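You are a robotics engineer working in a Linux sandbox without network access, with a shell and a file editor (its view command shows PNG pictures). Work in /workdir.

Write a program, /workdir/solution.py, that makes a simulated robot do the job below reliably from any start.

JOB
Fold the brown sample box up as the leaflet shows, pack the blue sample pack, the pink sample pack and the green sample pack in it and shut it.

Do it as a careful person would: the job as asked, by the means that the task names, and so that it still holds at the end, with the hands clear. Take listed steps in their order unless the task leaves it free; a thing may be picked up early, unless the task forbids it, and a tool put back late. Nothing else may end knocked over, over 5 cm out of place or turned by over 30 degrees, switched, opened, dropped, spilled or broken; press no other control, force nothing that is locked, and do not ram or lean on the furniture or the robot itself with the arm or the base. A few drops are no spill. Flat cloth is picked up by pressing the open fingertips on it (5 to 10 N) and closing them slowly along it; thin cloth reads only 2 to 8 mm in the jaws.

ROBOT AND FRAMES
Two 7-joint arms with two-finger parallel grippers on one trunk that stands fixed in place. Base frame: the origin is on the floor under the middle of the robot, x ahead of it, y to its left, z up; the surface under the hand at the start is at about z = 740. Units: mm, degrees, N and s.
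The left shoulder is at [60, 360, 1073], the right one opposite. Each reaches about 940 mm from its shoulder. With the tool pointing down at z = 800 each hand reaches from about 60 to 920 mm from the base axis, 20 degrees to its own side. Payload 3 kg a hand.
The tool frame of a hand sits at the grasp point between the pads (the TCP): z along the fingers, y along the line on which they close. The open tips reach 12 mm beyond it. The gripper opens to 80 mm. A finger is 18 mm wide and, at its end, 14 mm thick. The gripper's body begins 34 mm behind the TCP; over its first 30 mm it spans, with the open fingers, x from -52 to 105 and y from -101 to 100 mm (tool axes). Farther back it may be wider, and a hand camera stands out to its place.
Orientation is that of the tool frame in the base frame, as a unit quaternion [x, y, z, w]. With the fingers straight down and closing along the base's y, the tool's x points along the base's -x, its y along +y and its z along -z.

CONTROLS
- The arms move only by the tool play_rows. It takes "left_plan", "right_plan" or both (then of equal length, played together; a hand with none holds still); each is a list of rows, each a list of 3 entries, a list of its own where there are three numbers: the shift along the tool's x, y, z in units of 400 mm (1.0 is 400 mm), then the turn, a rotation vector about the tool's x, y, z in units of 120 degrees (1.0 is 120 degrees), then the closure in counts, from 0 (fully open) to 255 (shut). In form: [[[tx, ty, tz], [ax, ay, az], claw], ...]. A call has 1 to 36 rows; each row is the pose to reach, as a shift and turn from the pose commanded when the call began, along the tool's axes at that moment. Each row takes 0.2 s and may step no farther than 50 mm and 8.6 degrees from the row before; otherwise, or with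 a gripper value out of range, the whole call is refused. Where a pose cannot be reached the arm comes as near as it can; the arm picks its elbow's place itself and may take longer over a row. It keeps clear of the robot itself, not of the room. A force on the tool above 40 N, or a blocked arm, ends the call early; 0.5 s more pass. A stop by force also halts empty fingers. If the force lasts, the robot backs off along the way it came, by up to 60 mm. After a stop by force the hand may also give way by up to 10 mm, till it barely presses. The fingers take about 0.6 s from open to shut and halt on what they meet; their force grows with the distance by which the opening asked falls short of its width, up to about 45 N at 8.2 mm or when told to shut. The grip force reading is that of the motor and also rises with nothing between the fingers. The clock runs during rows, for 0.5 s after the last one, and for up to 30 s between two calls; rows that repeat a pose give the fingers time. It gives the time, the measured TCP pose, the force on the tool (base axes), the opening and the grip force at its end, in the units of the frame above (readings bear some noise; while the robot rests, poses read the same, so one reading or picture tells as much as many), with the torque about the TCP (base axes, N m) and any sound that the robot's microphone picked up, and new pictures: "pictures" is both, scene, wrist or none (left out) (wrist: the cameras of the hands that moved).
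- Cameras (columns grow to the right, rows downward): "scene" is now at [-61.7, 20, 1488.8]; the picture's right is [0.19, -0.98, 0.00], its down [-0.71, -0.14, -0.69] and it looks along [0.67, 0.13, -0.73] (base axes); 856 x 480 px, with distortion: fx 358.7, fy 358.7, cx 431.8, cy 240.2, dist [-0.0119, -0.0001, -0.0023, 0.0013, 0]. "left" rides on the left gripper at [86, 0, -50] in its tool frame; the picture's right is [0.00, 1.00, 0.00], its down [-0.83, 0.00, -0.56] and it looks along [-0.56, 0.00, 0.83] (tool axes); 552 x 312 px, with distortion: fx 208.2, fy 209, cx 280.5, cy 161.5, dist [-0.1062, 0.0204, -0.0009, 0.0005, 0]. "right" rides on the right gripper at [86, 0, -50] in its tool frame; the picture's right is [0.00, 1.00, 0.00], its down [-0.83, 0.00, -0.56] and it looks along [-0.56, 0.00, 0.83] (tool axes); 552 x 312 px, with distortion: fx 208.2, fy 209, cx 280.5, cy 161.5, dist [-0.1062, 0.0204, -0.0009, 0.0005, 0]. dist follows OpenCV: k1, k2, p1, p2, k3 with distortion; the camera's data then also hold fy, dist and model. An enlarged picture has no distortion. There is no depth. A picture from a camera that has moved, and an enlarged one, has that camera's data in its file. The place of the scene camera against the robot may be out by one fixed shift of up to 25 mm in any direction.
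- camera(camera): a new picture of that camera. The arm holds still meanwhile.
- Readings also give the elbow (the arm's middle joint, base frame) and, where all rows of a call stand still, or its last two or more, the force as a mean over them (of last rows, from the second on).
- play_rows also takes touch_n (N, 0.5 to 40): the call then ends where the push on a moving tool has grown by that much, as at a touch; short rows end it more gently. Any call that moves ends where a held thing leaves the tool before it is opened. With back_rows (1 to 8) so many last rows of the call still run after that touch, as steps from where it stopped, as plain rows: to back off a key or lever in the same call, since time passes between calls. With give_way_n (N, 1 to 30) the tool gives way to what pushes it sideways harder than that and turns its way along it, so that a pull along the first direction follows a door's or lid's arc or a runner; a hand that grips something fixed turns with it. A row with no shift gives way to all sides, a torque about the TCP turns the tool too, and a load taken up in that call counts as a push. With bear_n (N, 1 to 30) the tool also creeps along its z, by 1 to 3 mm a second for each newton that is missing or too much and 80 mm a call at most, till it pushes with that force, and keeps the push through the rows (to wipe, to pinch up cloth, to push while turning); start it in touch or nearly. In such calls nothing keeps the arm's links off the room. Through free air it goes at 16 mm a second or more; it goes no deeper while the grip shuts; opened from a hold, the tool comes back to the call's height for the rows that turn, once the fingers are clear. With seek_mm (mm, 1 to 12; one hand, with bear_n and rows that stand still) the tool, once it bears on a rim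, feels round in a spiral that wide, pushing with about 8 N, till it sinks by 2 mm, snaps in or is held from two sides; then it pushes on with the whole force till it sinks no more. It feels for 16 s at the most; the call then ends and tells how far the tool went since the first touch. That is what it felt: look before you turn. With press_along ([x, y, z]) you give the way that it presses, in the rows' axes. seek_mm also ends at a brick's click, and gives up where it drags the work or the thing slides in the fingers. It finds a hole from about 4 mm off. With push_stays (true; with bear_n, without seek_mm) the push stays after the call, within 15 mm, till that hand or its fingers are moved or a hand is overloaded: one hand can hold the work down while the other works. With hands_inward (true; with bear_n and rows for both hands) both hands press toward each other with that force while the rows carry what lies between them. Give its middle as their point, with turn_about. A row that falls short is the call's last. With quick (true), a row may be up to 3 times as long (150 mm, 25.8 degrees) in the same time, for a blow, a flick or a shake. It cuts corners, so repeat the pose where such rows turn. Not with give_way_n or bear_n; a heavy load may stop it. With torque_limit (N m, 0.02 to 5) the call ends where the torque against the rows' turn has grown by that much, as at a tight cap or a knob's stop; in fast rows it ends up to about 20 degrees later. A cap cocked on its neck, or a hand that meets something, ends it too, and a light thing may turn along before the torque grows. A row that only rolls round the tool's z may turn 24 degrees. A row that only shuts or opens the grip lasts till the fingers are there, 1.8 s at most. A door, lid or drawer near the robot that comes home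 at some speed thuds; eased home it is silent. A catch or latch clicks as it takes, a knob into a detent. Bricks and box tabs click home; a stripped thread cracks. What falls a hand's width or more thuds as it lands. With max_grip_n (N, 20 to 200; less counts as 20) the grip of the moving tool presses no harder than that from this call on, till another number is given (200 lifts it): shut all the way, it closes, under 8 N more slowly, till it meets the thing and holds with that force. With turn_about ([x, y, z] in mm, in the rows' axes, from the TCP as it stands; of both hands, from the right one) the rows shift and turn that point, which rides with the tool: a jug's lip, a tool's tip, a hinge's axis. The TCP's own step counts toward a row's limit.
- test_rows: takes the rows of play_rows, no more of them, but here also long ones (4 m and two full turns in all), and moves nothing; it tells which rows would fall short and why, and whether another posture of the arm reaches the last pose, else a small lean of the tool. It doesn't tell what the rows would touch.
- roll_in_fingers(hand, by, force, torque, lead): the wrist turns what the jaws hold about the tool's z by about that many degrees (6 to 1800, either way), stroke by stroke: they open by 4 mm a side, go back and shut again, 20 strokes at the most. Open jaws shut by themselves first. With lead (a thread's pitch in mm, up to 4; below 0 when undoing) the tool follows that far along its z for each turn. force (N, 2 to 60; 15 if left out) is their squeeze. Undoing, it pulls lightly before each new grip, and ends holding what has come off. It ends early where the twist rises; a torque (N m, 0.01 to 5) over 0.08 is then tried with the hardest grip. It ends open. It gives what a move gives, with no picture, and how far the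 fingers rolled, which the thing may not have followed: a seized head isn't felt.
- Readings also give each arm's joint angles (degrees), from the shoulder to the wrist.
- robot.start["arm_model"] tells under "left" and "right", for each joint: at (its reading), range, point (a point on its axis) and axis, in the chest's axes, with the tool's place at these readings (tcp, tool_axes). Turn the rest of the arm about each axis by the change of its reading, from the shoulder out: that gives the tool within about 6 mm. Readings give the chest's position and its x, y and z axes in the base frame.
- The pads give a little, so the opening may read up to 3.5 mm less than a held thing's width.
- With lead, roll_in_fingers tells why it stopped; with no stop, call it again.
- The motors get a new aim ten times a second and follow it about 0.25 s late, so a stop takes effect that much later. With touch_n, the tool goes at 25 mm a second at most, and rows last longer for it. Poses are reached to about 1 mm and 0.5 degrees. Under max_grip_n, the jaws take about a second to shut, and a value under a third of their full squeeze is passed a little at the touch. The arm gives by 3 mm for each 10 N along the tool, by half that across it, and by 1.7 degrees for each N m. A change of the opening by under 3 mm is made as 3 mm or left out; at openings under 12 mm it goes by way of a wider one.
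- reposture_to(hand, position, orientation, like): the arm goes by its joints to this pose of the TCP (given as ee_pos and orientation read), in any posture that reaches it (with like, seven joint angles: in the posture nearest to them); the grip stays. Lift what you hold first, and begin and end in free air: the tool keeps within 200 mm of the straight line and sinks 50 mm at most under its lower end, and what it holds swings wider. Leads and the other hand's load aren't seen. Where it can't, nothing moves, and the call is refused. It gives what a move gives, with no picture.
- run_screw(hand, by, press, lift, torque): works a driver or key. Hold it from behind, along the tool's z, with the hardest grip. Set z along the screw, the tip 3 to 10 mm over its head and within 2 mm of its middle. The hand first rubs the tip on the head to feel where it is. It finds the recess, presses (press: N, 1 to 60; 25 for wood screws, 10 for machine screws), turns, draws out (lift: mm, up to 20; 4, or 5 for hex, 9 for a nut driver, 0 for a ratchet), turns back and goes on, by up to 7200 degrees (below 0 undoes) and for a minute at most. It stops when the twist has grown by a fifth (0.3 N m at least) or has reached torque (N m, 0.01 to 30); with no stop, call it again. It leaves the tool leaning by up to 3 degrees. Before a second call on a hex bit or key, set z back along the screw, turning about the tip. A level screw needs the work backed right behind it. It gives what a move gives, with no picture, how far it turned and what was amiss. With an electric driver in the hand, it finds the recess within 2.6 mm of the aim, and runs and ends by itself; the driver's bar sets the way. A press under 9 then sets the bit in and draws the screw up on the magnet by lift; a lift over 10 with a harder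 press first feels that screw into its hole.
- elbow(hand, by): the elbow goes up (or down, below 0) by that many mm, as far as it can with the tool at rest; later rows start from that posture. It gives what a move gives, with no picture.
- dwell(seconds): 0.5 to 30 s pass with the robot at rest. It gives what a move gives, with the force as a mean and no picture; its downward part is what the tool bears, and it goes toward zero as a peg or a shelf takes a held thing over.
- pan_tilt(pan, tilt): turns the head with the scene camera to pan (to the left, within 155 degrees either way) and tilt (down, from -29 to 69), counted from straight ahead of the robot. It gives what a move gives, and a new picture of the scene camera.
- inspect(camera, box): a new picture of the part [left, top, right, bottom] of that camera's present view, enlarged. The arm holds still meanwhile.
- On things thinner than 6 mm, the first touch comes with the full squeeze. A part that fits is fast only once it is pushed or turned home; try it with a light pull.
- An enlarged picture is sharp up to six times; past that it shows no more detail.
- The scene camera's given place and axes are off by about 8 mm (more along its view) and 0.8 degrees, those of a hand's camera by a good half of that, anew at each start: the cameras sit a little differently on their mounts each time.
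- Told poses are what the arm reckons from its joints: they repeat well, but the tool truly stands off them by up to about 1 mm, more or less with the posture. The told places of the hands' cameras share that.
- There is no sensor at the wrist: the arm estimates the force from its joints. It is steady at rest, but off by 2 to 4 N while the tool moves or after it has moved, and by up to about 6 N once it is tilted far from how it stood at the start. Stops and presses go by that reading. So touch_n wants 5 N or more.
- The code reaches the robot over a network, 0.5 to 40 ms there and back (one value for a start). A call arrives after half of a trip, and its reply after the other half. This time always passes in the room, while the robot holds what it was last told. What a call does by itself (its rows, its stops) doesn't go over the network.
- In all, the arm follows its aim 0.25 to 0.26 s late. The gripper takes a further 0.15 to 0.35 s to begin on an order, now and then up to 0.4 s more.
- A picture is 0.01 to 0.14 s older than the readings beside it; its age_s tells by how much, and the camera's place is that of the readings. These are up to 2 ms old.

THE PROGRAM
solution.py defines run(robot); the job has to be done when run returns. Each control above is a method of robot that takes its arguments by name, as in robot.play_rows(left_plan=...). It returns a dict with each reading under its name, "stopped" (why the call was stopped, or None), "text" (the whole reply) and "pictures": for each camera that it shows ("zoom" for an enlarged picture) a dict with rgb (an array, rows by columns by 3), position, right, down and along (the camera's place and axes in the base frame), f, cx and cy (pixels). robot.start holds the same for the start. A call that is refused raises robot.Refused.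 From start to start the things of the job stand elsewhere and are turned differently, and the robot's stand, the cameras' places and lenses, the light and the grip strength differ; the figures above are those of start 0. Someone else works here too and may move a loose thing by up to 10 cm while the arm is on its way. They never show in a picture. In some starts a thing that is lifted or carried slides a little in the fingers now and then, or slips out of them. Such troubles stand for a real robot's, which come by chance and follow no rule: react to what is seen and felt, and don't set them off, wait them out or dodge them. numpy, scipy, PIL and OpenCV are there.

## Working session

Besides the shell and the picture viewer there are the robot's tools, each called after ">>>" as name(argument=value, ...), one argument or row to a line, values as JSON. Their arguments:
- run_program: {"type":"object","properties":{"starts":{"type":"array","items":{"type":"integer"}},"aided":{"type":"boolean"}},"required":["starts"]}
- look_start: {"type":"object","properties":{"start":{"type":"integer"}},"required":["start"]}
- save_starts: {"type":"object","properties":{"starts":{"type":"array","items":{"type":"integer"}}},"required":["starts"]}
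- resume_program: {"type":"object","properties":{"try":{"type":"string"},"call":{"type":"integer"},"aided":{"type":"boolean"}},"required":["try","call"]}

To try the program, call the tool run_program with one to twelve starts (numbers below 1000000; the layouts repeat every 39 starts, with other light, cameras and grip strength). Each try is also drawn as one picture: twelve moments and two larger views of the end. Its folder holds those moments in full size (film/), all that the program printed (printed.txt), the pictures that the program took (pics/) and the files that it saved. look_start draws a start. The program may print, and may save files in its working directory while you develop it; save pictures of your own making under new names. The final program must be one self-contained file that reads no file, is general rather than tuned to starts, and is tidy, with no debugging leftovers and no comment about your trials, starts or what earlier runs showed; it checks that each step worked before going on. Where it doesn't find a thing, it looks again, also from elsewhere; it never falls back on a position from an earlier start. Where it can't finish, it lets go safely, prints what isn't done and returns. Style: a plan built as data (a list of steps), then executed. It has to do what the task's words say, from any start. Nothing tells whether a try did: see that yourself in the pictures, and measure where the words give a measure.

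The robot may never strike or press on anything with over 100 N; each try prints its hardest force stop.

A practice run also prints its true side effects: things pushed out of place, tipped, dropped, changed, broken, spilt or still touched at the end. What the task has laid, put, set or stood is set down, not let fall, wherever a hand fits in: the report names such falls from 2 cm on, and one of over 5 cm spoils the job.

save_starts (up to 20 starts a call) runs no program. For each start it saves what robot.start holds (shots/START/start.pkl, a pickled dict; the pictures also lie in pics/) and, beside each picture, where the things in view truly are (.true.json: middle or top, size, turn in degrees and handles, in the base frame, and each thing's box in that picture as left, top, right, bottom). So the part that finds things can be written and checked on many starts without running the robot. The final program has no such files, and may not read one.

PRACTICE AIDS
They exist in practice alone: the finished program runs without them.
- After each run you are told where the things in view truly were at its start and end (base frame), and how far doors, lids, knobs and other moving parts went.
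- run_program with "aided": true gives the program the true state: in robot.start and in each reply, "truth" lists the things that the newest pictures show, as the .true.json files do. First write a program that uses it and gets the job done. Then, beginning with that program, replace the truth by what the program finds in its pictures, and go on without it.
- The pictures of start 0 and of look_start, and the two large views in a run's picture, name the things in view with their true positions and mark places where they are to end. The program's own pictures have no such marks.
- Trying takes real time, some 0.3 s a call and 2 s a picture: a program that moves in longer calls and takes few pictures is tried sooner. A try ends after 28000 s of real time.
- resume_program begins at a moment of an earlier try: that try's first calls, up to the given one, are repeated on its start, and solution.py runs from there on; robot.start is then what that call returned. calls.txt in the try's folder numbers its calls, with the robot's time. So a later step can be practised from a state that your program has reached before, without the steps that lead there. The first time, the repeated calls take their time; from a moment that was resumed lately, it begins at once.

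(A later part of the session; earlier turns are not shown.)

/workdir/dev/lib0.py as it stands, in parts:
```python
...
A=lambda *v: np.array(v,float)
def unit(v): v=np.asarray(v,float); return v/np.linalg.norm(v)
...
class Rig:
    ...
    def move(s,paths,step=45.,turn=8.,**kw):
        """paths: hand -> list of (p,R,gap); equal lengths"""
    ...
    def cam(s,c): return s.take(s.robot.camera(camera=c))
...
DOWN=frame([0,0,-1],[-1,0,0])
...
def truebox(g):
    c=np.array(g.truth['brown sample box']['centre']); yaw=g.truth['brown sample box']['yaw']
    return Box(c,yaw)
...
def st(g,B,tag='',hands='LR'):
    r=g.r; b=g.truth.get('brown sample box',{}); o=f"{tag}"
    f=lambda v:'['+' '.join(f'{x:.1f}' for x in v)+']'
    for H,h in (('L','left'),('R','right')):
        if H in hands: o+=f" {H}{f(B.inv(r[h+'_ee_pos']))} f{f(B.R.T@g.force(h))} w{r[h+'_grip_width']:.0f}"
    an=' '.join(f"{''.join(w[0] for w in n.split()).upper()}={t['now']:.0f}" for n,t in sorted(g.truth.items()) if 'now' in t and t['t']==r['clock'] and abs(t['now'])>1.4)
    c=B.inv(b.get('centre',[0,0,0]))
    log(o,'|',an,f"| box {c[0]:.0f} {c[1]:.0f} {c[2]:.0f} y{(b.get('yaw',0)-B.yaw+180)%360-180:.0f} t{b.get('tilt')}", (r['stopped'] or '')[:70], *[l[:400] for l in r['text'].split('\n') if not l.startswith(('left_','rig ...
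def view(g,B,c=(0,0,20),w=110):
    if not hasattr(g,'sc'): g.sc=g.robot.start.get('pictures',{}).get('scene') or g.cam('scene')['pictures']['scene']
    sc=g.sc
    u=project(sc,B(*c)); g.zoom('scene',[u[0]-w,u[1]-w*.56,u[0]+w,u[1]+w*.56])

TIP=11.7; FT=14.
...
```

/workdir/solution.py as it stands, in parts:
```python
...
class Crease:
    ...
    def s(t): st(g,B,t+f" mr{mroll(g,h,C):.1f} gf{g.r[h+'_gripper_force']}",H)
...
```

View /workdir/start0/pics/000_scene.png

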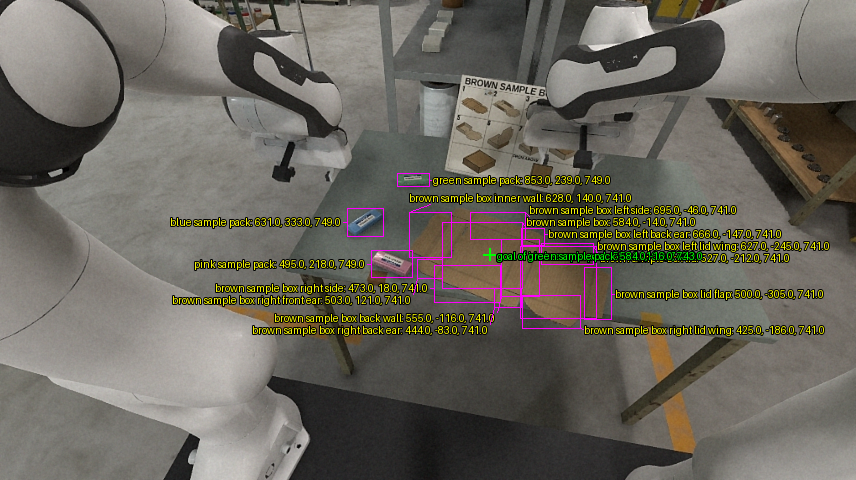

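```bash
cd /workdir; cat dump.py; python3 dump.py | cut -c1-200; ls runs; cat runs/008*/log.txt | cut -c1-220 | head -20
```

```text
import json,sys,glob,pickle
for s in range(0,39):
    th={}
    for f in glob.glob(f'shots/{s}/pics/*.true.json'):
        for t in json.load(open(f))['things']: th[t['name']]=t
    if not th: continue
    print(s, ' | '.join(f"{n}: {t.get('centre',t.get('top'))} {t.get('size')} {t.get('yaw')}" for n,t in th.items() if 'moves' not in t))
0 brown sample box: [584.0, -14.0, 741.0] [183.0, 163.0, 3.0] 164.0 | blue sample pack: [631.0, 333.0, 749.0] [104.0, 40.0, 18.0] -32.0 | brown sample box inside: [584.0, -16.0, 743.0] [156.0, 126.0] 
1 brown sample box: [727.0, -223.0, 741.0] [183.0, 163.0, 3.0] 174.0 | blue sample pack: [622.0, 192.0, 749.0] [104.0, 40.0, 18.0] -117.0 | brown sample box inside: [726.0, -225.0, 743.0] [156.0, 126.
2 brown sample box: [622.0, -62.0, 741.0] [183.0, 163.0, 3.0] 176.0 | blue sample pack: [504.0, 286.0, 749.0] [104.0, 40.0, 18.0] -129.0 | brown sample box inside: [622.0, -63.0, 743.0] [156.0, 126.0]
3 brown sample box: [628.0, -247.0, 741.0] [183.0, 163.0, 3.0] 162.0 | blue sample pack: [483.0, 98.0, 749.0] [104.0, 40.0, 18.0] 145.0 | brown sample box inside: [627.0, -248.0, 743.0] [156.0, 126.0]
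4 brown sample box: [626.0, -77.0, 741.0] [183.0, 163.0, 3.0] 152.0 | blue sample pack: [537.0, 165.0, 749.0] [104.0, 40.0, 18.0] 73.0 | brown sample box inside: [625.0, -79.0, 743.0] [156.0, 126.0] 1
5 brown sample box: [666.0, -48.0, 741.0] [183.0, 163.0, 3.0] -163.0 | blue sample pack: [526.0, 204.0, 749.0] [104.0, 40.0, 18.0] -142.0 | brown sample box inside: [666.0, -49.0, 743.0] [156.0, 126.0
6 brown sample box: [572.0, -347.0, 741.0] [183.0, 163.0, 3.0] -144.0 | blue sample pack: [552.0, -69.0, 749.0] [104.0, 40.0, 18.0] 87.0 | brown sample box inside: [573.0, -348.0, 743.0] [156.0, 126.0
7 brown sample box: [592.0, -219.0, 741.0] [183.0, 163.0, 3.0] -173.0 | blue sample pack: [627.0, 65.0, 749.0] [104.0, 40.0, 18.0] -139.0 | brown sample box inside: [592.0, -221.0, 743.0] [156.0, 126.
8 brown sample box: [636.0, -311.0, 741.0] [183.0, 163.0, 3.0] -173.0 | blue sample pack: [631.0, -17.0, 749.0] [104.0, 40.0, 18.0] -118.0 | brown sample box inside: [636.0, -312.0, 743.0] [156.0, 126
9 brown sample box: [560.0, -22.0, 741.0] [183.0, 163.0, 3.0] 169.0 | blue sample pack: [555.0, 391.0, 749.0] [104.0, 40.0, 18.0] -125.0 | brown sample box inside: [560.0, -24.0, 743.0] [156.0, 126.0]
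10 brown sample box: [577.0, 4.0, 741.0] [183.0, 163.0, 3.0] -179.0 | blue sample pack: [639.0, 333.0, 749.0] [104.0, 40.0, 18.0] -175.0 | brown sample box inside: [577.0, 3.0, 743.0] [156.0, 126.0] -
11 brown sample box: [646.0, -124.0, 741.0] [183.0, 163.0, 3.0] -173.0 | blue sample pack: [704.0, 147.0, 749.0] [104.0, 40.0, 18.0] 156.0 | brown sample box inside: [646.0, -125.0, 743.0] [156.0, 126
12 brown sample box: [650.0, -188.0, 741.0] [183.0, 163.0, 3.0] -160.0 | blue sample pack: [573.0, 111.0, 749.0] [104.0, 40.0, 18.0] 28.0 | brown sample box inside: [651.0, -190.0, 743.0] [156.0, 126.
13 brown sample box: [578.0, -84.0, 741.0] [183.0, 163.0, 3.0] -157.0 | blue sample pack: [512.0, 269.0, 749.0] [104.0, 40.0, 18.0] 145.0 | brown sample box inside: [579.0, -86.0, 743.0] [156.0, 126.0
14 brown sample box: [647.0, -249.0, 741.0] [183.0, 163.0, 3.0] -150.0 | blue sample pack: [610.0, 35.0, 749.0] [104.0, 40.0, 18.0] -66.0 | brown sample box inside: [647.0, -250.0, 743.0] [156.0, 126.
15 brown sample box: [516.0, -193.0, 741.0] [183.0, 163.0, 3.0] 171.0 | blue sample pack: [345.0, 145.0, 749.0] [104.0, 40.0, 18.0] 38.0 | brown sample box inside: [516.0, -194.0, 743.0] [156.0, 126.0
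16 brown sample box: [552.0, -36.0, 741.0] [183.0, 163.0, 3.0] -165.0 | blue sample pack: [769.0, 324.0, 749.0] [104.0, 40.0, 18.0] 145.0 | brown sample box inside: [553.0, -38.0, 743.0] [156.0, 126.0
17 brown sample box: [671.0, -124.0, 741.0] [183.0, 163.0, 3.0] 168.0 | blue sample pack: [536.0, 157.0, 749.0] [104.0, 40.0, 18.0] -141.0 | brown sample box inside: [670.0, -126.0, 743.0] [156.0, 126
18 brown sample box: [587.0, -94.0, 741.0] [183.0, 163.0, 3.0] -161.0 | blue sample pack: [536.0, 229.0, 749.0] [104.0, 40.0, 18.0] -158.0 | brown sample box inside: [587.0, -96.0, 743.0] [156.0, 126.
19 brown sample box: [643.0, -33.0, 741.0] [183.0, 163.0, 3.0] 156.0 | blue sample pack: [485.0, 199.0, 749.0] [104.0, 40.0, 18.0] -94.0 | brown sample box inside: [642.0, -35.0, 743.0] [156.0, 126.0]
20 brown sample box: [722.0, -265.0, 741.0] [183.0, 163.0, 3.0] 15.0 | blue sample pack: [628.0, 158.0, 749.0] [104.0, 40.0, 18.0] -91.0 | brown sample box inside: [721.0, -263.0, 743.0] [156.0, 126.0
21 brown sample box: [701.0, -260.0, 741.0] [183.0, 163.0, 3.0] -169.0 | blue sample pack: [624.0, 190.0, 749.0] [104.0, 40.0, 18.0] 121.0 | brown sample box inside: [701.0, -261.0, 743.0] [156.0, 126
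22 brown sample box: [670.0, -311.0, 741.0] [183.0, 163.0, 3.0] -173.0 | blue sample pack: [515.0, 137.0, 749.0] [104.0, 40.0, 18.0] 160.0 | brown sample box inside: [670.0, -312.0, 743.0] [156.0, 126
23 brown sample box: [606.0, -230.0, 741.0] [183.0, 163.0, 3.0] 148.0 | blue sample pack: [509.0, 83.0, 749.0] [104.0, 40.0, 18.0] 91.0 | brown sample box inside: [605.0, -232.0, 743.0] [156.0, 126.0]
24 brown sample box: [545.0, -80.0, 741.0] [183.0, 163.0, 3.0] -167.0 | blue sample pack: [500.0, 193.0, 749.0] [104.0, 40.0, 18.0] 56.0 | brown sample box inside: [546.0, -81.0, 743.0] [156.0, 126.0]
25 brown sample box: [572.0, -233.0, 741.0] [183.0, 163.0, 3.0] 179.0 | blue sample pack: [505.0, 115.0, 749.0] [104.0, 40.0, 18.0] 118.0 | brown sample box inside: [572.0, -234.0, 743.0] [156.0, 126.
26 brown sample box: [556.0, -213.0, 741.0] [183.0, 163.0, 3.0] 153.0 | blue sample pack: [427.0, 166.0, 749.0] [104.0, 40.0, 18.0] -25.0 | brown sample box inside: [555.0, -215.0, 743.0] [156.0, 126.
27 brown sample box: [638.0, -328.0, 741.0] [183.0, 163.0, 3.0] 161.0 | blue sample pack: [656.0, 39.0, 749.0] [104.0, 40.0, 18.0] -91.0 | brown sample box inside: [637.0, -330.0, 743.0] [156.0, 126.0
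28 brown sample box: [566.0, -166.0, 741.0] [183.0, 163.0, 3.0] -166.0 | blue sample pack: [501.0, 170.0, 749.0] [104.0, 40.0, 18.0] 135.0 | brown sample box inside: [566.0, -168.0, 743.0] [156.0, 126
29 brown sample box: [576.0, -104.0, 741.0] [183.0, 163.0, 3.0] 151.0 | blue sample pack: [503.0, 135.0, 749.0] [104.0, 40.0, 18.0] 153.0 | brown sample box inside: [575.0, -106.0, 743.0] [156.0, 126.
30 brown sample box: [572.0, -144.0, 741.0] [183.0, 163.0, 3.0] 167.0 | blue sample pack: [436.0, 266.0, 749.0] [104.0, 40.0, 18.0] 95.0 | brown sample box inside: [572.0, -146.0, 743.0] [156.0, 126.0
31 brown sample box: [641.0, -136.0, 741.0] [183.0, 163.0, 3.0] -149.0 | blue sample pack: [607.0, 206.0, 749.0] [104.0, 40.0, 18.0] -6.0 | brown sample box inside: [642.0, -137.0, 743.0] [156.0, 126.
32 brown sample box: [687.0, -308.0, 741.0] [183.0, 163.0, 3.0] -170.0 | blue sample pack: [595.0, 185.0, 749.0] [104.0, 40.0, 18.0] -2.0 | brown sample box inside: [687.0, -310.0, 743.0] [156.0, 126.
33 brown sample box: [549.0, -33.0, 741.0] [183.0, 163.0, 3.0] 145.0 | blue sample pack: [435.0, 219.0, 749.0] [104.0, 40.0, 18.0] 145.0 | brown sample box inside: [548.0, -34.0, 743.0] [156.0, 126.0]
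34 brown sample box: [687.0, -128.0, 741.0] [183.0, 163.0, 3.0] -172.0 | blue sample pack: [614.0, 216.0, 749.0] [104.0, 40.0, 18.0] 0.0 | brown sample box inside: [687.0, -130.0, 743.0] [156.0, 126.0
35 brown sample box: [658.0, -112.0, 741.0] [183.0, 163.0, 3.0] -180.0 | blue sample pack: [572.0, 310.0, 749.0] [104.0, 40.0, 18.0] -19.0 | brown sample box inside: [658.0, -114.0, 743.0] [156.0, 126
36 brown sample box: [698.0, -204.0, 741.0] [183.0, 163.0, 3.0] 147.0 | blue sample pack: [538.0, 200.0, 749.0] [104.0, 40.0, 18.0] -40.0 | brown sample box inside: [697.0, -206.0, 743.0] [156.0, 126.
37 brown sample box: [585.0, -271.0, 741.0] [183.0, 163.0, 3.0] -174.0 | blue sample pack: [468.0, 84.0, 749.0] [104.0, 40.0, 18.0] 72.0 | brown sample box inside: [586.0, -273.0, 743.0] [156.0, 126.0
38 brown sample box: [649.0, -147.0, 741.0] [183.0, 163.0, 3.0] 142.0 | blue sample pack: [650.0, 159.0, 749.0] [104.0, 40.0, 18.0] -18.0 | brown sample box inside: [648.0, -148.0, 743.0] [156.0, 126.
003_start15
004_start20
005_start10
006_start10
007_start10
008_start10
009_start10
010_start10
011_start10
012_start10
013_start10
 L[-9.3 -371.7 232.9] f[0.0 0.0 0.0] w80 R[49.9 38.8 304.8] f[0.0 0.0 0.0] w80 |  | box 0 0 1 y0 t0 
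 L[103.9 -49.2 20.5] f[-0.2 -1.4 -0.1] w80 R[10.0 50.0 25.5] f[2.4 0.1 1.1] w60 |  | box 0 0 1 y0 t0 
bear L[104.2 -49.9 20.8] f[-0.9 -2.3 -0.6] w80 R[9.6 50.3 17.3] f[7.3 2.1 24.1] w60 |  | box 0 0 1 y0 t0 
touchL L[104.0 -49.9 13.7] f[0.2 -1.1 -1.6] w80 R[9.5 50.3 17.3] f[7.3 2.0 23.9] w60 |  | box -1 0 1 y0 t0 stopped in row 1 (left hand): the force on the tool changed by as much
up1 L[104.0 -49.9 13.6] f[-0.6 -1.5 -0.2] w80 R[9.5 50.3 17.3] f[7.2 1.9 23.9] w60 |  | box -1 0 1 y0 t0 
in95 L[97.7 -49.8 13.6] f[7.5 -1.6 1.5] w80 R[8.8 50.5 17.1] f[4.5 1.7 22.8] w60 |  | box -2 0 1 y0 t0 
in92 L[96.7 -49.9 13.7] f[11.7 -2.9 4.8] w80 R[7.6 50.5 17.2] f[4.3 2.1 23.8] w60 |  | box -2 0 1 y0 t0 
in88 L[96.7 -49.9 13.6] f[23.6 -5.6 7.9] w80 R[7.6 50.5 17.1] f[4.1 2.0 25.3] w60 |  | box -3 0 1 y0 t0 
a3 L[92.4 -50.2 14.0] f[11.6 -1.6 0.2] w80 R[5.2 51.1 17.4] f[-0.7 0.9 24.2] w60 |  | box -6 1 1 y-1 t0 
a6 L[92.3 -50.6 16.1] f[9.4 -0.6 -3.6] w80 R[5.1 51.1 17.3] f[-0.9 0.7 24.0] w60 | RS=4 | box -6 1 1 y-1 t0 
a10 L[91.8 -50.5 18.7] f[10.0 -3.1 -3.9] w80 R[5.0 51.1 17.4] f[-1.4 0.8 23.5] w60 | RS=7 | box -6 1 1 y-1 t0 
a15 L[90.8 -50.7 22.4] f[9.9 -2.5 -4.3] w80 R[4.7 51.1 17.4] f[-1.9 0.7 23.4] w60 | RS=11 | box -7 1 1 y-1 t0 
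a20 L[89.9 -51.0 25.9] f[10.1 -3.2 -5.2] w80 R[4.6 51.1 17.2] f[-2.2 0.4 23.4] w60 | RS=15 | box -7 1 1 y-1 t0 
a25 L[88.3 -51.0 30.4] f[10.9 -3.9 -3.4] w80 R[4.4 51.1 17.2] f[-2.8 0.5 23.1] w60 | RS=21 | box -7 1 1 y-2 t0 
a30 L[86.0 -50.8 34.6] f[12.6 -3.4 -2.6] w80 R[4.3 51.1 17.1] f[-2.5 0.3 25.1] w60 | RS=26 | box -7 1 1 y-2 t0 
a35 L[84.3 -51.0 38.1] f[12.6 -2.8 0.0] w80 R[4.2 51.2 17.1] f[-2.5 0.3 25.1] w60 | RS=32 | box -7 1 1 y-2 t0 
a40 L[81.8 -50.8 41.3] f[12.2 -4.1 0.6] w80 R[4.2 51.2 17.1] f[-2.4 0.3 25.5] w60 | RS=36 | box -7 1 1 y-2 t0 
x74 L[80.4 -50.9 39.1] f[16.8 -6.8 4.5] w80 R[3.1 52.0 17.1] f[-5.0 1.5 24.8] w59 | RS=34 | box -9 2 1 y-2 t0 
x68 L[74.6 -50.9 36.8] f[16.9 -6.1 5.9] w80 R[2.0 53.5 17.4] f[-7.0 3.4 25.5] w58 | RS=33 | box -14 6 1 y-5 t0 
x60 L[66.6 -51.7 35.2] f[16.4 -8.1 6.4] w80 R[1.4 54.7 17.3] f[-7.3 7.4 24.9] w58 | RS=34 | box -19 11 1 y-8 t0 
```

```bash
cd /workdir; cat rect.py; ls pics; ls shots/0 shots/0/pics; cat shots/0/pics/*scene.true.json | head -c 1500
```

```text
import pickle,cv2,numpy as np,sys
def project(c,P):
    d=np.asarray(P,float)-c['position']; z=d@c['along']; x=d@c['right']/z; y=d@c['down']/z
    if 'dist' in c:
        k1,k2,p1,p2,k3=c['dist']; r2=x*x+y*y; q=1+k1*r2+k2*r2*r2+k3*r2**3
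        x,y=x*q+2*p1*x*y+p2*(r2+2*x*x),y*q+p1*(r2+2*y*y)+2*p2*x*y
    return np.stack([x*c['f']+c['cx'],y*c.get('fy',c['f'])+c['cy']],-1)
ims=[]
for s in range(39):
    c=pickle.load(open(f'shots/{s}/start.pkl','rb'))['pictures']['scene']
    Y,X=np.meshgrid(np.arange(550,-850,-4.),np.arange(1100,250,-4.))
    uv=project(c,np.stack([X,Y,X*0+740],-1)).astype('f4')
    o=cv2.remap(c['rgb'][...,::-1].copy(),uv[...,0],uv[...,1],cv2.INTER_LINEAR)
    o=cv2.convertScaleAbs(o,alpha=120/o.mean())
    for x in (500,700,900): cv2.line(o,(0,(1100-x)//4),(12,(1100-x)//4),(0,0,255),1)
    cv2.line(o,(550//4,0),(550//4,400),(255,255,0),1)
    cv2.putText(o,str(s),(3,14),0,.5,(0,255,255),2); ims.append(o)
ims.append(ims[0]*0)
cv2.imwrite('m.png',np.vstack([np.hstack(ims[i:i+5]) for i in range(0,40,5)]))
shots/0:
pics
start.pkl

shots/0/pics:
000_left.json
000_left.png
000_left.true.json
000_right.json
000_right.png
000_right.true.json
000_scene.json
000_scene.png
000_scene.true.json
{"time_s": 0.0, "things": [{"name": "brown sample box", "centre": [584.0, -14.0, 741.0], "size": [183.0, 163.0, 3.0], "yaw": 164.0, "tilt": 0, "foot_top_z": [740.0, 743.0], "box": [442, 222, 522, 288]}, {"name": "blue sample pack", "centre": [631.0, 333.0, 749.0], "size": [104.0, 40.0, 18.0], "yaw": -32.0, "tilt": 0, "foot_top_z": [740.0, 758.0], "box": [347, 208, 383, 236]}, {"name": "brown sample box inside", "top": [584.0, -16.0, 743.0], "size": [156.0, 126.0], "yaw": 164.0}, {"name": "pink sample pack", "centre": [495.0, 218.0, 749.0], "size": [104.0, 40.0, 18.0], "yaw": 74.0, "tilt": 0, "foot_top_z": [740.0, 758.0], "box": [371, 250, 412, 277]}, {"name": "green sample pack", "centre": [853.0, 239.0, 749.0], "size": [104.0, 40.0, 18.0], "yaw": -73.0, "tilt": 0, "foot_top_z": [740.0, 758.0], "box": [397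, 173, 429, 186]}, {"name": "brown sample box back wall", "centre": [555.0, -116.0, 741.0], "moves": "turns", "axis": [-0.96, 0.28, 0.0], "pivot": [561.0, -93.0, 741.0], "now": -0.0, "shut_open": [90.0, 0.0], "box": [501, 239, 539, 296]}, {"name": "brown sample box left back ear", "centre": [666.0, -147.0, 741.0], "handles": [[651.0, -164.0, 741.0]], "moves": "turns", "axis": [-0.96, 0.28, 0.0], "pivot": [674.0, -122.0, 741.0], "now": 0.0, "shut_open": [90.0, 0.0], "box": [521, 228, 544, 245]}, {"name": "brown sample box lid", "centre": [527.0, -212.0, 741.0], "moves": "turns", "axis": [-0.96, 0.28, 0.0], "pivot": [548.0, -139.0, 741.0], "now": -0.0, "shut_open": [90.0, 0.0]
```

```bash
cd /workdir; cat > dev/lib1.py <<'EOF'

UP=A(0,0,1); T=2.7; HW=9.
def tip_pose(B,pt,z,x,tool):
    R=B.F(z,x); return B(pt)-R@np.asarray(tool,float),R
def hold(g,B,h,pt,cam,lean,deg,press=9,gap=0,h0=T):
    """closed fingers press at pt (box xy); camera toward cam; hand leans toward lean by deg"""
    l=unit(A(*lean,0)); z=-UP*np.cos(np.radians(deg))-l*np.sin(np.radians(deg))
    R=B.F(z,A(*cam,0))
    cs=[R@A(a*HW,b*(FT+gap/2),TIP) for a in(-1,1) for b in (-1,1)]
    low=min(c[2] for c in cs); c=np.mean([c for c in cs if c[2]<low+.5],0)
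    at=lambda dz:(B(*pt,h0+dz)-c,R,gap)
    return at
class Flap:
    """hinge through o (box xy), pointing along u when flat, length L"""
    def __init__(s,B,o,u,L): s.B=B; s.o=A(*o,T/2); s.u=unit(A(*u,0)); s.L=L
    def pose(s,pu,pz,lean):
        l=np.radians(lean)
        return (*tip_pose(s.B,s.o+s.u*pu+UP*pz,-UP*np.cos(l)-s.u*np.sin(l),s.u,(-HW,0,TIP)),0)
    def at(s,a,pre=10,lean=22,deep=12,lag=3):
        t=np.radians(a); c,n=np.cos(t),np.sin(t)
        lam=np.interp(a,[12,40],[0,lean]); l=np.radians(lam)
        d=np.interp(a,[35,65],[0,deep]); p=np.interp(a,[0,30,65],[pre,pre*.9,lag])
        if a<90-lean:
            P=A(s.L*c+T/2*n,s.L*n-T/2*c)+d*A(-np.sin(l),-np.cos(l))
        else:
            r=s.L-deep; P=A(r*c+T/2*n,r*n-T/2*c)
        k=np.interp(a,[45,90],[0,1]); q=np.radians(k*(a-90))
        P=P+p*A(-np.cos(q),-np.sin(q))
        return s.pose(P[0],P[1],lam)
EOF
cat > dev/e5.py <<'EOF'
def side(g,hl,hh,sx,tops):
    B=truebox(g); sy=-1 if hl=='left' else 1
    H=hold(g,B,hh,(-sx*15,-sy*35),(-sx,0),(0,-sy),20)
    F=Flap(B,(sx*91.5,sy*35),(sx,0),48.1)
    g.move({hh:[H(110),H(8)],hl:[F.pose(56,110,0),F.pose(56,8,0)]}); st(g,B)
    g.move({hh:[H(-9)],hl:[F.pose(56,-2.5,0)]},step=5); st(g,B,'down')
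    g.move({hl:[F.pose(38,-2.2,0)]},step=4); st(g,B,'in')
    for a in range(10,71,10):
        g.move({hl:[F.at(b) for b in (a-5,a)]}); st(g,B,f'a{a}')
    last=70
    for a in tops:
        g.move({hl:[F.at(b) for b in np.arange(last,a+1,5)]}); st(g,B,f'a{a}')
        if a==tops[-1]: view(g,B); g.cam('scene')
        last=a-35
        g.move({hl:[F.at(b) for b in np.arange(a,last-1,-5)]}); st(g,B,f'   rel',hl[0].upper())
    p,R,_=F.at(last); g.move({hl:[(p+A(0,0,70),R,0)],hh:[H(110)]}); st(g,B,'off')
def run(robot):
    g=Rig(robot)
    side(g,'left','right',1,(90,100,110,115))
    g.move({'left':[(A(520,300,950),DOWN,0)],'right':[(A(520,-300,950),DOWN,0)]})
    g.cam('scene')
    side(g,'right','left',-1,(110,))
    g.move({'left':[(A(520,300,950),DOWN,0)],'right':[(A(520,-300,950),DOWN,0)]})
    B=truebox(g); view(g,B); st(g,B)
EOF
cat > mk <<'EOF'
#!/bin/bash
cd /workdir; cat dev/lib0.py dev/lib1.py dev/$1.py > solution.py
EOF
chmod +x mk; ./mk e5
```

```text
(no output)
```

>>> run_program(
  starts=[10],
  aided=true,
)

```text
start 10: the program ran to its end; ended at 68 s after 45 calls; force stops 1, the hardest at 45 N; side effects: none; picture: runs/014_start10/film.png
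truly, at the start (base frame, mm): brown sample box middle [577.0, 4.0, 741.0], turned -179.0 degrees; blue sample pack middle [639.0, 333.0, 749.0], turned -175.0 degrees; brown sample box inside top [577.0, 3.0, 743.0], turned -179.0 degrees; pink sample pack middle [569.0, 249.0, 749.0], turned -6.0 degrees; green sample pack middle [843.0, 336.0, 749.0], turned 37.0 degrees; brown sample box right side middle [462.0, 3.0, 741.0], turned to 0.0 degrees (shut 90.0, open 0.0); brown sample box inner wall middle [575.0, 164.0, 741.0], turned to 0.0 degrees (shut 90.0, open 0.0); brown sample box back wall middle [579.0, -101.0, 741.0], turned to -0.0 degrees (shut 90.0, open 0.0); brown sample box right back ear middle [463.0, -103.0, 741.0], turned to 0.0 degrees (shut 90.0, open 0.0); brown sample box wall top middle [575.0, 137.0, 741.0], turned to -0.0 degrees (shut 90.0, open 0.0); brown sample box front wall middle [576.0, 110.0, 741.0], turned to -0.0 degrees (shut 90.0, open 0.0); brown sample box right front ear middle [460.0, 110.0, 741.0], turned to -0.0 degrees (shut 90.0, open 0.0); brown sample box left side middle [693.0, 6.0, 741.0], turned to 0.0 degrees (shut 90.0, open 0.0); brown sample box lid middle [580.0, -202.0, 741.0], turned to 0.0 degrees (shut 90.0, open 0.0); brown sample box left back ear middle [694.0, -99.0, 741.0], turned to 0.0 degrees (shut 90.0, open 0.0); brown sample box right lid wing middle [475.0, -207.0, 741.0], turned to 0.0 degrees (shut 90.0, open 0.0)
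truly, at the end (base frame, mm): brown sample box middle [577.0, 4.0, 741.0], turned -179.0 degrees; blue sample pack middle [639.0, 333.0, 749.0], turned -175.0 degrees; brown sample box inside top [577.0, 3.0, 743.0], turned -179.0 degrees; pink sample pack middle [569.0, 249.0, 749.0], turned -6.0 degrees; green sample pack middle [843.0, 336.0, 749.0], turned 37.0 degrees; brown sample box left lid wing middle [686.0, -204.0, 741.0], turned to 0.0 degrees (shut 90.0, open 0.0); brown sample box lid flap middle [582.0, -298.0, 741.0], turned to 0.0 degrees (shut 90.0, open 0.0); brown sample box lid middle [580.0, -202.0, 741.0], turned to 0.0 degrees (shut 90.0, open 0.0); brown sample box left back ear middle [694.0, -99.0, 741.0], turned to 0.0 degrees (shut 90.0, open 0.0); leaflet middle [941.0, -33.0, 873.0], turned -92.0 degrees; brown sample box back wall middle [579.0, -101.0, 741.0], turned to -0.0 degrees (shut 90.0, open 0.0); brown sample box right lid wing middle [475.0, -207.0, 741.0], turned to 0.0 degrees (shut 90.0, open 0.0); brown sample box inner wall middle [575.0, 164.0, 741.0], turned to 0.0 degrees (shut 90.0, open 0.0)
truly, parts that move: brown sample box right side turns from 90 (shut) to 0 (open) degrees: 0 at the start, 0 to 0 on the way, 0 at the end; brown sample box inner wall turns from 90 (shut) to 0 (open) degrees: 0 at the start, 0 to 0 on the way, 0 at the end; brown sample box back wall turns from 90 (shut) to 0 (open) degrees: -0 at the start, -0 to -0 on the way, -0 at the end; brown sample box right back ear turns from 90 (shut) to 0 (open) degrees: 0 at the start, 0 to 0 on the way, 0 at the end; brown sample box wall top turns from 90 (shut) to 0 (open) degrees: -0 at the start, -0 to -0 on the way, -0 at the end; brown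 sample box front wall turns from 90 (shut) to 0 (open) degrees: -0 at the start, -0 to -0 on the way, -0 at the end; brown sample box right front ear turns from 90 (shut) to 0 (open) degrees: -0 at the start, -0 to -0 on the way, -0 at the end; brown sample box left side turns from 90 (shut) to 0 (open) degrees: 0 at the start, 0 to 0 on the way, 0 at the end
```

```bash
cd /workdir; ./L
```

```text
 L[120.2 -108.4 147.0] f[-0.0 -0.4 -0.6] w0 R[1.4 29.8 173.1] f[1.5 0.1 -0.6] w0 |  | box 0 0 1 y0 t0  right hand out of reach, approached as far as the arm can: row 4 (row 4: joint 7 at its end (1 is at the shoulder); short by 7.0 mm and 6.0 degrees)
down L[120.3 -108.3 136.5] f[-0.0 -1.4 0.2] w0 R[-0.5 28.5 156.1] f[2.7 1.8 0.4] w0 |  | box 0 0 1 y0 t0 
in L[102.1 -108.0 137.3] f[-0.0 -0.9 -0.9] w0 R[-0.6 28.8 156.0] f[2.0 1.1 -0.3] w0 |  | box 0 0 1 y0 t0 
a10 L[102.4 -107.9 146.3] f[0.6 -1.2 -2.0] w0 R[-0.6 28.5 156.0] f[1.2 0.1 -1.3] w0 |  | box 0 0 1 y0 t0 
a20 L[101.5 -108.0 153.3] f[-0.5 -0.3 -1.9] w0 R[-0.6 28.6 156.0] f[1.0 0.6 -1.6] w0 |  | box 0 0 1 y0 t0 
a30 L[100.2 -107.8 159.9] f[-0.0 -0.4 -1.2] w0 R[-0.5 28.5 156.0] f[2.0 -0.0 -0.2] w0 |  | box 0 0 1 y0 t0 
a40 L[100.1 -107.8 159.9] f[0.8 -0.2 -1.2] w0 R[-0.5 28.5 156.1] f[1.6 -0.1 0.3] w0 |  | box 0 0 1 y0 t0  left hand out of reach, approached as far as the arm can: row 1 (row 1: the arm would meet the other arm; short by 3.0 mm and 4.0 degrees)
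a50 L[94.7 -108.1 161.4] f[0.6 -1.0 -0.9] w0 R[-0.6 28.6 156.0] f[2.1 0.2 -0.3] w0 |  | box 0 0 1 y0 t0 
a60 L[87.5 -107.6 162.3] f[1.4 -0.6 -2.7] w0 R[-0.5 28.6 156.1] f[2.1 0.2 -0.3] w0 |  | box 0 0 1 y0 t0 
a70 L[80.2 -108.0 162.5] f[0.1 -1.8 -1.4] w0 R[-0.5 28.5 156.1] f[2.2 0.2 -0.3] w0 |  | box 0 0 1 y0 t0 
a90 L[70.4 -106.6 163.9] f[7.1 -2.2 1.6] w0 R[-2.7 30.4 156.1] f[-5.9 1.7 -1.8] w0 |  | box 0 0 1 y0 t0 
   rel L[91.1 -108.5 161.9] f[-0.5 -1.4 -1.3] w0 |  | box 0 0 1 y0 t0 
a100 L[65.9 -106.2 162.3] f[12.5 -1.9 2.9] w0 R[-3.6 31.4 155.6] f[-8.6 3.5 -3.6] w0 |  | box 0 0 1 y0 t0 
   rel L[83.9 -108.2 162.0] f[-0.8 -0.8 0.4] w0 |  | box 0 0 1 y0 t0 
a110 L[60.8 -106.2 159.2] f[14.9 -5.1 1.4] w0 R[-5.2 33.0 156.6] f[-13.1 5.2 -2.8] w0 |  | box 0 0 1 y0 t0 
   rel L[77.3 -107.8 163.9] f[-0.8 -1.7 -0.1] w0 |  | box 0 0 1 y0 t0 
a115 L[59.0 -106.0 157.8] f[16.1 -5.8 1.9] w0 R[-5.2 33.1 156.9] f[-13.8 4.1 -2.0] w0 |  | box 0 0 1 y0 t0 
   rel L[74.3 -108.0 163.6] f[1.2 -2.5 -1.2] w0 |  | box 0 0 1 y0 t0 
off L[73.3 -108.3 185.5] f[7.1 -2.9 -4.1] w0 R[1.5 30.0 182.4] f[-3.3 3.7 1.8] w0 |  | box 0 0 1 y0 t0  right hand out of reach, approached as far as the arm can: row 1 (row 1: joint 7 at its end (1 is at the shoulder); short by 15.0 mm and 0.0 degrees)
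 L[-28.0 -143.8 196.3] f[0.0 0.7 -0.3] w0 R[-110.2 -14.4 201.0] f[-0.3 0.0 0.1] w0 |  | box 0 0 1 y0 t0 stopped in row 8 (left hand): the force on the tool passed its limit a left hand out of reach, approached as far as the arm can: row 7 (row 7: the arm would
down L[-28.5 -135.9 170.3] f[-13.2 -17.0 3.9] w0 R[-113.8 -2.1 178.8] f[14.5 17.2 -3.5] w0 |  | box 0 0 1 y0 t0  right hand out of reach, approached as far as the arm can: row 1 (row 1: joint 7 at its end (1 is at the shoulder); short by 4.0 mm and 1.0 degrees
in L[-23.9 -130.6 169.1] f[-4.9 -6.4 2.1] w0 R[-104.5 9.5 177.2] f[5.1 5.8 -1.7] w0 |  | box 0 0 1 y0 t0  stops so far: 1, the hardest at 45 N
a10 L[-22.7 -130.1 169.1] f[-2.0 -7.2 1.6] w0 R[-104.2 11.5 186.0] f[3.0 6.7 -3.2] w0 |  | box 0 0 1 y0 t0  stops so far: 1, the hardest at 45 N
a20 L[-22.6 -131.7 168.5] f[-1.5 -12.9 0.6] w0 R[-103.5 13.2 192.4] f[-0.7 10.7 -2.1] w0 |  | box 0 0 1 y0 t0  stops so far: 1, the hardest at 45 N
a30 L[-22.7 -131.7 168.5] f[-1.5 -12.2 0.1] w0 R[-103.7 13.4 192.9] f[-1.2 10.2 -1.1] w0 |  | box 0 0 1 y0 t0  right hand out of reach, approached as far as the arm can: row 1 (row 1: joint 7 at its end (1 is at the shoulder); short by 3.0 mm and 4.0 degrees) 
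a40 L[-22.6 -131.6 168.5] f[-1.9 -12.4 0.5] w0 R[-103.7 13.4 192.5] f[-0.4 10.8 -0.6] w0 |  | box 0 0 1 y0 t0  right hand out of reach, approached as far as the arm can: row 1 (row 1: joint 7 at its end (1 is at the shoulder); short by 3.0 mm and 4.0 degrees) 
a50 L[-21.3 -129.1 168.6] f[1.3 -7.7 1.4] w0 R[-100.5 17.7 193.8] f[-1.3 5.0 -3.2] w0 |  | box 0 0 1 y0 t0  stops so far: 1, the hardest at 45 N
a60 L[-21.1 -128.1 167.6] f[-0.6 -1.8 -1.4] w0 R[-95.1 20.2 194.1] f[0.3 0.8 1.6] w0 |  | box 0 0 1 y0 t0  stops so far: 1, the hardest at 45 N
a70 L[-21.2 -128.3 167.6] f[-0.6 -1.6 -1.4] w0 R[-92.3 26.2 192.2] f[-0.3 -0.9 0.0] w0 |  | box 0 0 1 y0 t0  stops so far: 1, the hardest at 45 N
a110 L[-21.2 -128.2 167.6] f[-0.5 -1.6 -1.2] w0 R[-80.4 45.0 181.7] f[0.2 -0.7 1.0] w0 |  | box 0 0 1 y0 t0  stops so far: 1, the hardest at 45 N
   rel R[-90.0 29.3 191.8] f[0.5 -0.7 -1.6] w0 |  | box 0 0 1 y0 t0  stops so far: 1, the hardest at 45 N
off L[-36.5 -128.1 286.4] f[-0.1 -0.6 -1.0] w0 R[-71.4 50.5 255.4] f[0.3 -0.2 -0.1] w0 |  | box 0 0 1 y0 t0  stops so far: 1, the hardest at 45 N
 L[-5.9 -398.2 372.4] f[0.6 -0.6 -0.3] w0 R[-187.9 360.3 289.8] f[0.6 0.2 1.3] w0 |  | box 0 0 1 y0 t0  stops so far: 1, the hardest at 45 N
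```

```bash
cd /workdir; python3 rect.py; python3 - <<'EOF'
import pickle
s=pickle.load(open('shots/10/start.pkl','rb'))
print(s.keys()); 
import pprint; pprint.pprint(s['arm_model'],width=200,compact=True)
for i in range(0,39,3):
    s=pickle.load(open(f'shots/{i}/start.pkl','rb'))
    print(i,s['left_ee_pos'],s['right_ee_pos'],[v for k,v in s.items() if 'chest' in k and 'pos' in k],[v for k,v in s.items() if 'head' in k])
EOF
```

```text
dict_keys(['stopped', 'text', 'clock', 'left_ee_pos', 'left_orientation', 'left_wrist_force', 'left_ft_torque', 'left_grip_width', 'left_gripper_force', 'left_joint angles', 'left_elbow', 'right_ee_pos', 'right_orientation', 'right_wrist_force', 'right_ft_torque', 'right_grip_width', 'right_gripper_force', 'right_joint angles', 'right_elbow', 'chest position', 'chest axes', 'head pan, tilt', 'pictures', 'arm_model'])
{'left': {'at': [-1.89, 2.63, 0.15, 130.9, -0.01, 46.49, -1.71],
          'axis': [[0.0, 0.0, -1.0], [-0.0329, 0.9995, 0.0], [-0.0458, -0.0015, -0.999], [-0.0303, 0.9995, -0.0001], [-0.7247, -0.0219, 0.6887], [-0.0303, 0.9995, 0.0], [0.0002, 0.0, 1.0]],
          'point': [[60.0, 360.0, 0.0], [60.0, 360.0, 0.0], [74.5, 360.5, 315.7], [156.9, 363.0, 311.9], [491.9, 373.1, 107.3], [491.9, 373.1, 107.3], [579.9, 375.8, 0.2]],
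          'range': [[-164.0, 164.0], [-99.0, 99.0], [-164.0, 164.0], [6.0, 174.0], [-164.0, 164.0], [-33.0, 179.0], [-209.0, 119.0]],
          'slides': [False, False, False, False, False, False, False],
          'tcp': [579.9, 375.8, -99.8],
          'tool_axes': [[-1.0, -0.0004, 0.0002], [-0.0004, 1.0, 0.0], [-0.0002, 0.0, -1.0]]},
 'right': {'at': [30.35, 5.08, 4.46, 116.18, -0.47, 58.77, 35.04],
           'axis': [[0.0, 0.0, 1.0], [-0.5053, 0.8629, 0.0], [0.0763, 0.0447, 0.9961], [-0.5707, 0.8211, 0.0069], [0.7001, 0.4909, -0.5186], [-0.5742, 0.8187, -0.0001], [-0.0001, -0.0002, -1.0]],
           'point': [[60.0, -360.0, 0.0], [60.0, -360.0, 0.0], [84.1, -345.9, 314.8], [151.6, -298.9, 307.5], [455.8, -86.4, 178.9], [455.8, -86.4, 178.9], [527.8, -35.9, 71.9]],
           'range': [[-164.0, 164.0], [-99.0, 99.0], [-164.0, 164.0], [6.0, 174.0], [-164.0, 164.0], [-33.0, 179.0], [-209.0, 119.0]],
           'slides': [False, False, False, False, False, False, False],
           'tcp': [527.8, -35.9, -28.1],
           'tool_axes': [[-1.0, -0.0001, 0.0001], [-0.0001, 1.0, -0.0002], [-0.0001, -0.0002, -1.0]]}}
0 [520.6, 393.7, 996.6] [598.4, -154.8, 1045.4] [[0.1, -0.1, 1072.9]] [[11.0, 46.7]]
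3 [534.1, 174.0, 1061.8] [536.4, -294.2, 992.9] [[0.1, -0.1, 1073.0]] [[-1.7, 49.0]]
6 [675.8, 43.0, 993.8] [480.6, -323.8, 1021.3] [[-0.0, 0.0, 1073.0]] [[-14.6, 46.3]]
9 [491.2, 404.2, 1068.0] [636.6, -28.1, 1059.5] [[0.1, -0.0, 1072.9]] [[16.7, 49.0]]
12 [568.9, 185.4, 1051.0] [499.6, -297.4, 1066.3] [[-0.0, 0.0, 1073.0]] [[-1.4, 44.1]]
15 [621.3, 167.0, 1007.8] [446.0, -293.5, 1074.7] [[-0.1, 0.1, 1073.0]] [[-10.4, 56.5]]
18 [475.2, 289.4, 1019.1] [597.7, -188.3, 1079.1] [[0.0, -0.0, 1073.0]] [[4.1, 46.2]]
21 [563.9, 169.4, 1060.2] [507.1, -355.8, 1067.6] [[0.1, 0.2, 1073.0]] [[-7.2, 46.6]]
24 [564.2, 313.1, 995.9] [539.5, -94.2, 976.5] [[-0.1, -0.2, 1072.9]] [[1.9, 49.8]]
27 [531.5, 5.3, 997.6] [477.9, -368.6, 1016.8] [[-0.0, -0.0, 1073.0]] [[-5.3, 50.7]]
30 [489.6, 255.3, 1068.3] [523.4, -168.0, 1062.7] [[-0.0, -0.0, 1072.8]] [[4.6, 49.2]]
33 [504.0, 367.0, 1043.9] [532.4, -92.8, 989.5] [[-0.2, -0.1, 1073.1]] [[2.7, 50.8]]
36 [524.8, 204.0, 1069.9] [576.0, -272.2, 1056.1] [[0.1, 0.1, 1072.8]] [[4.3, 47.3]]
```

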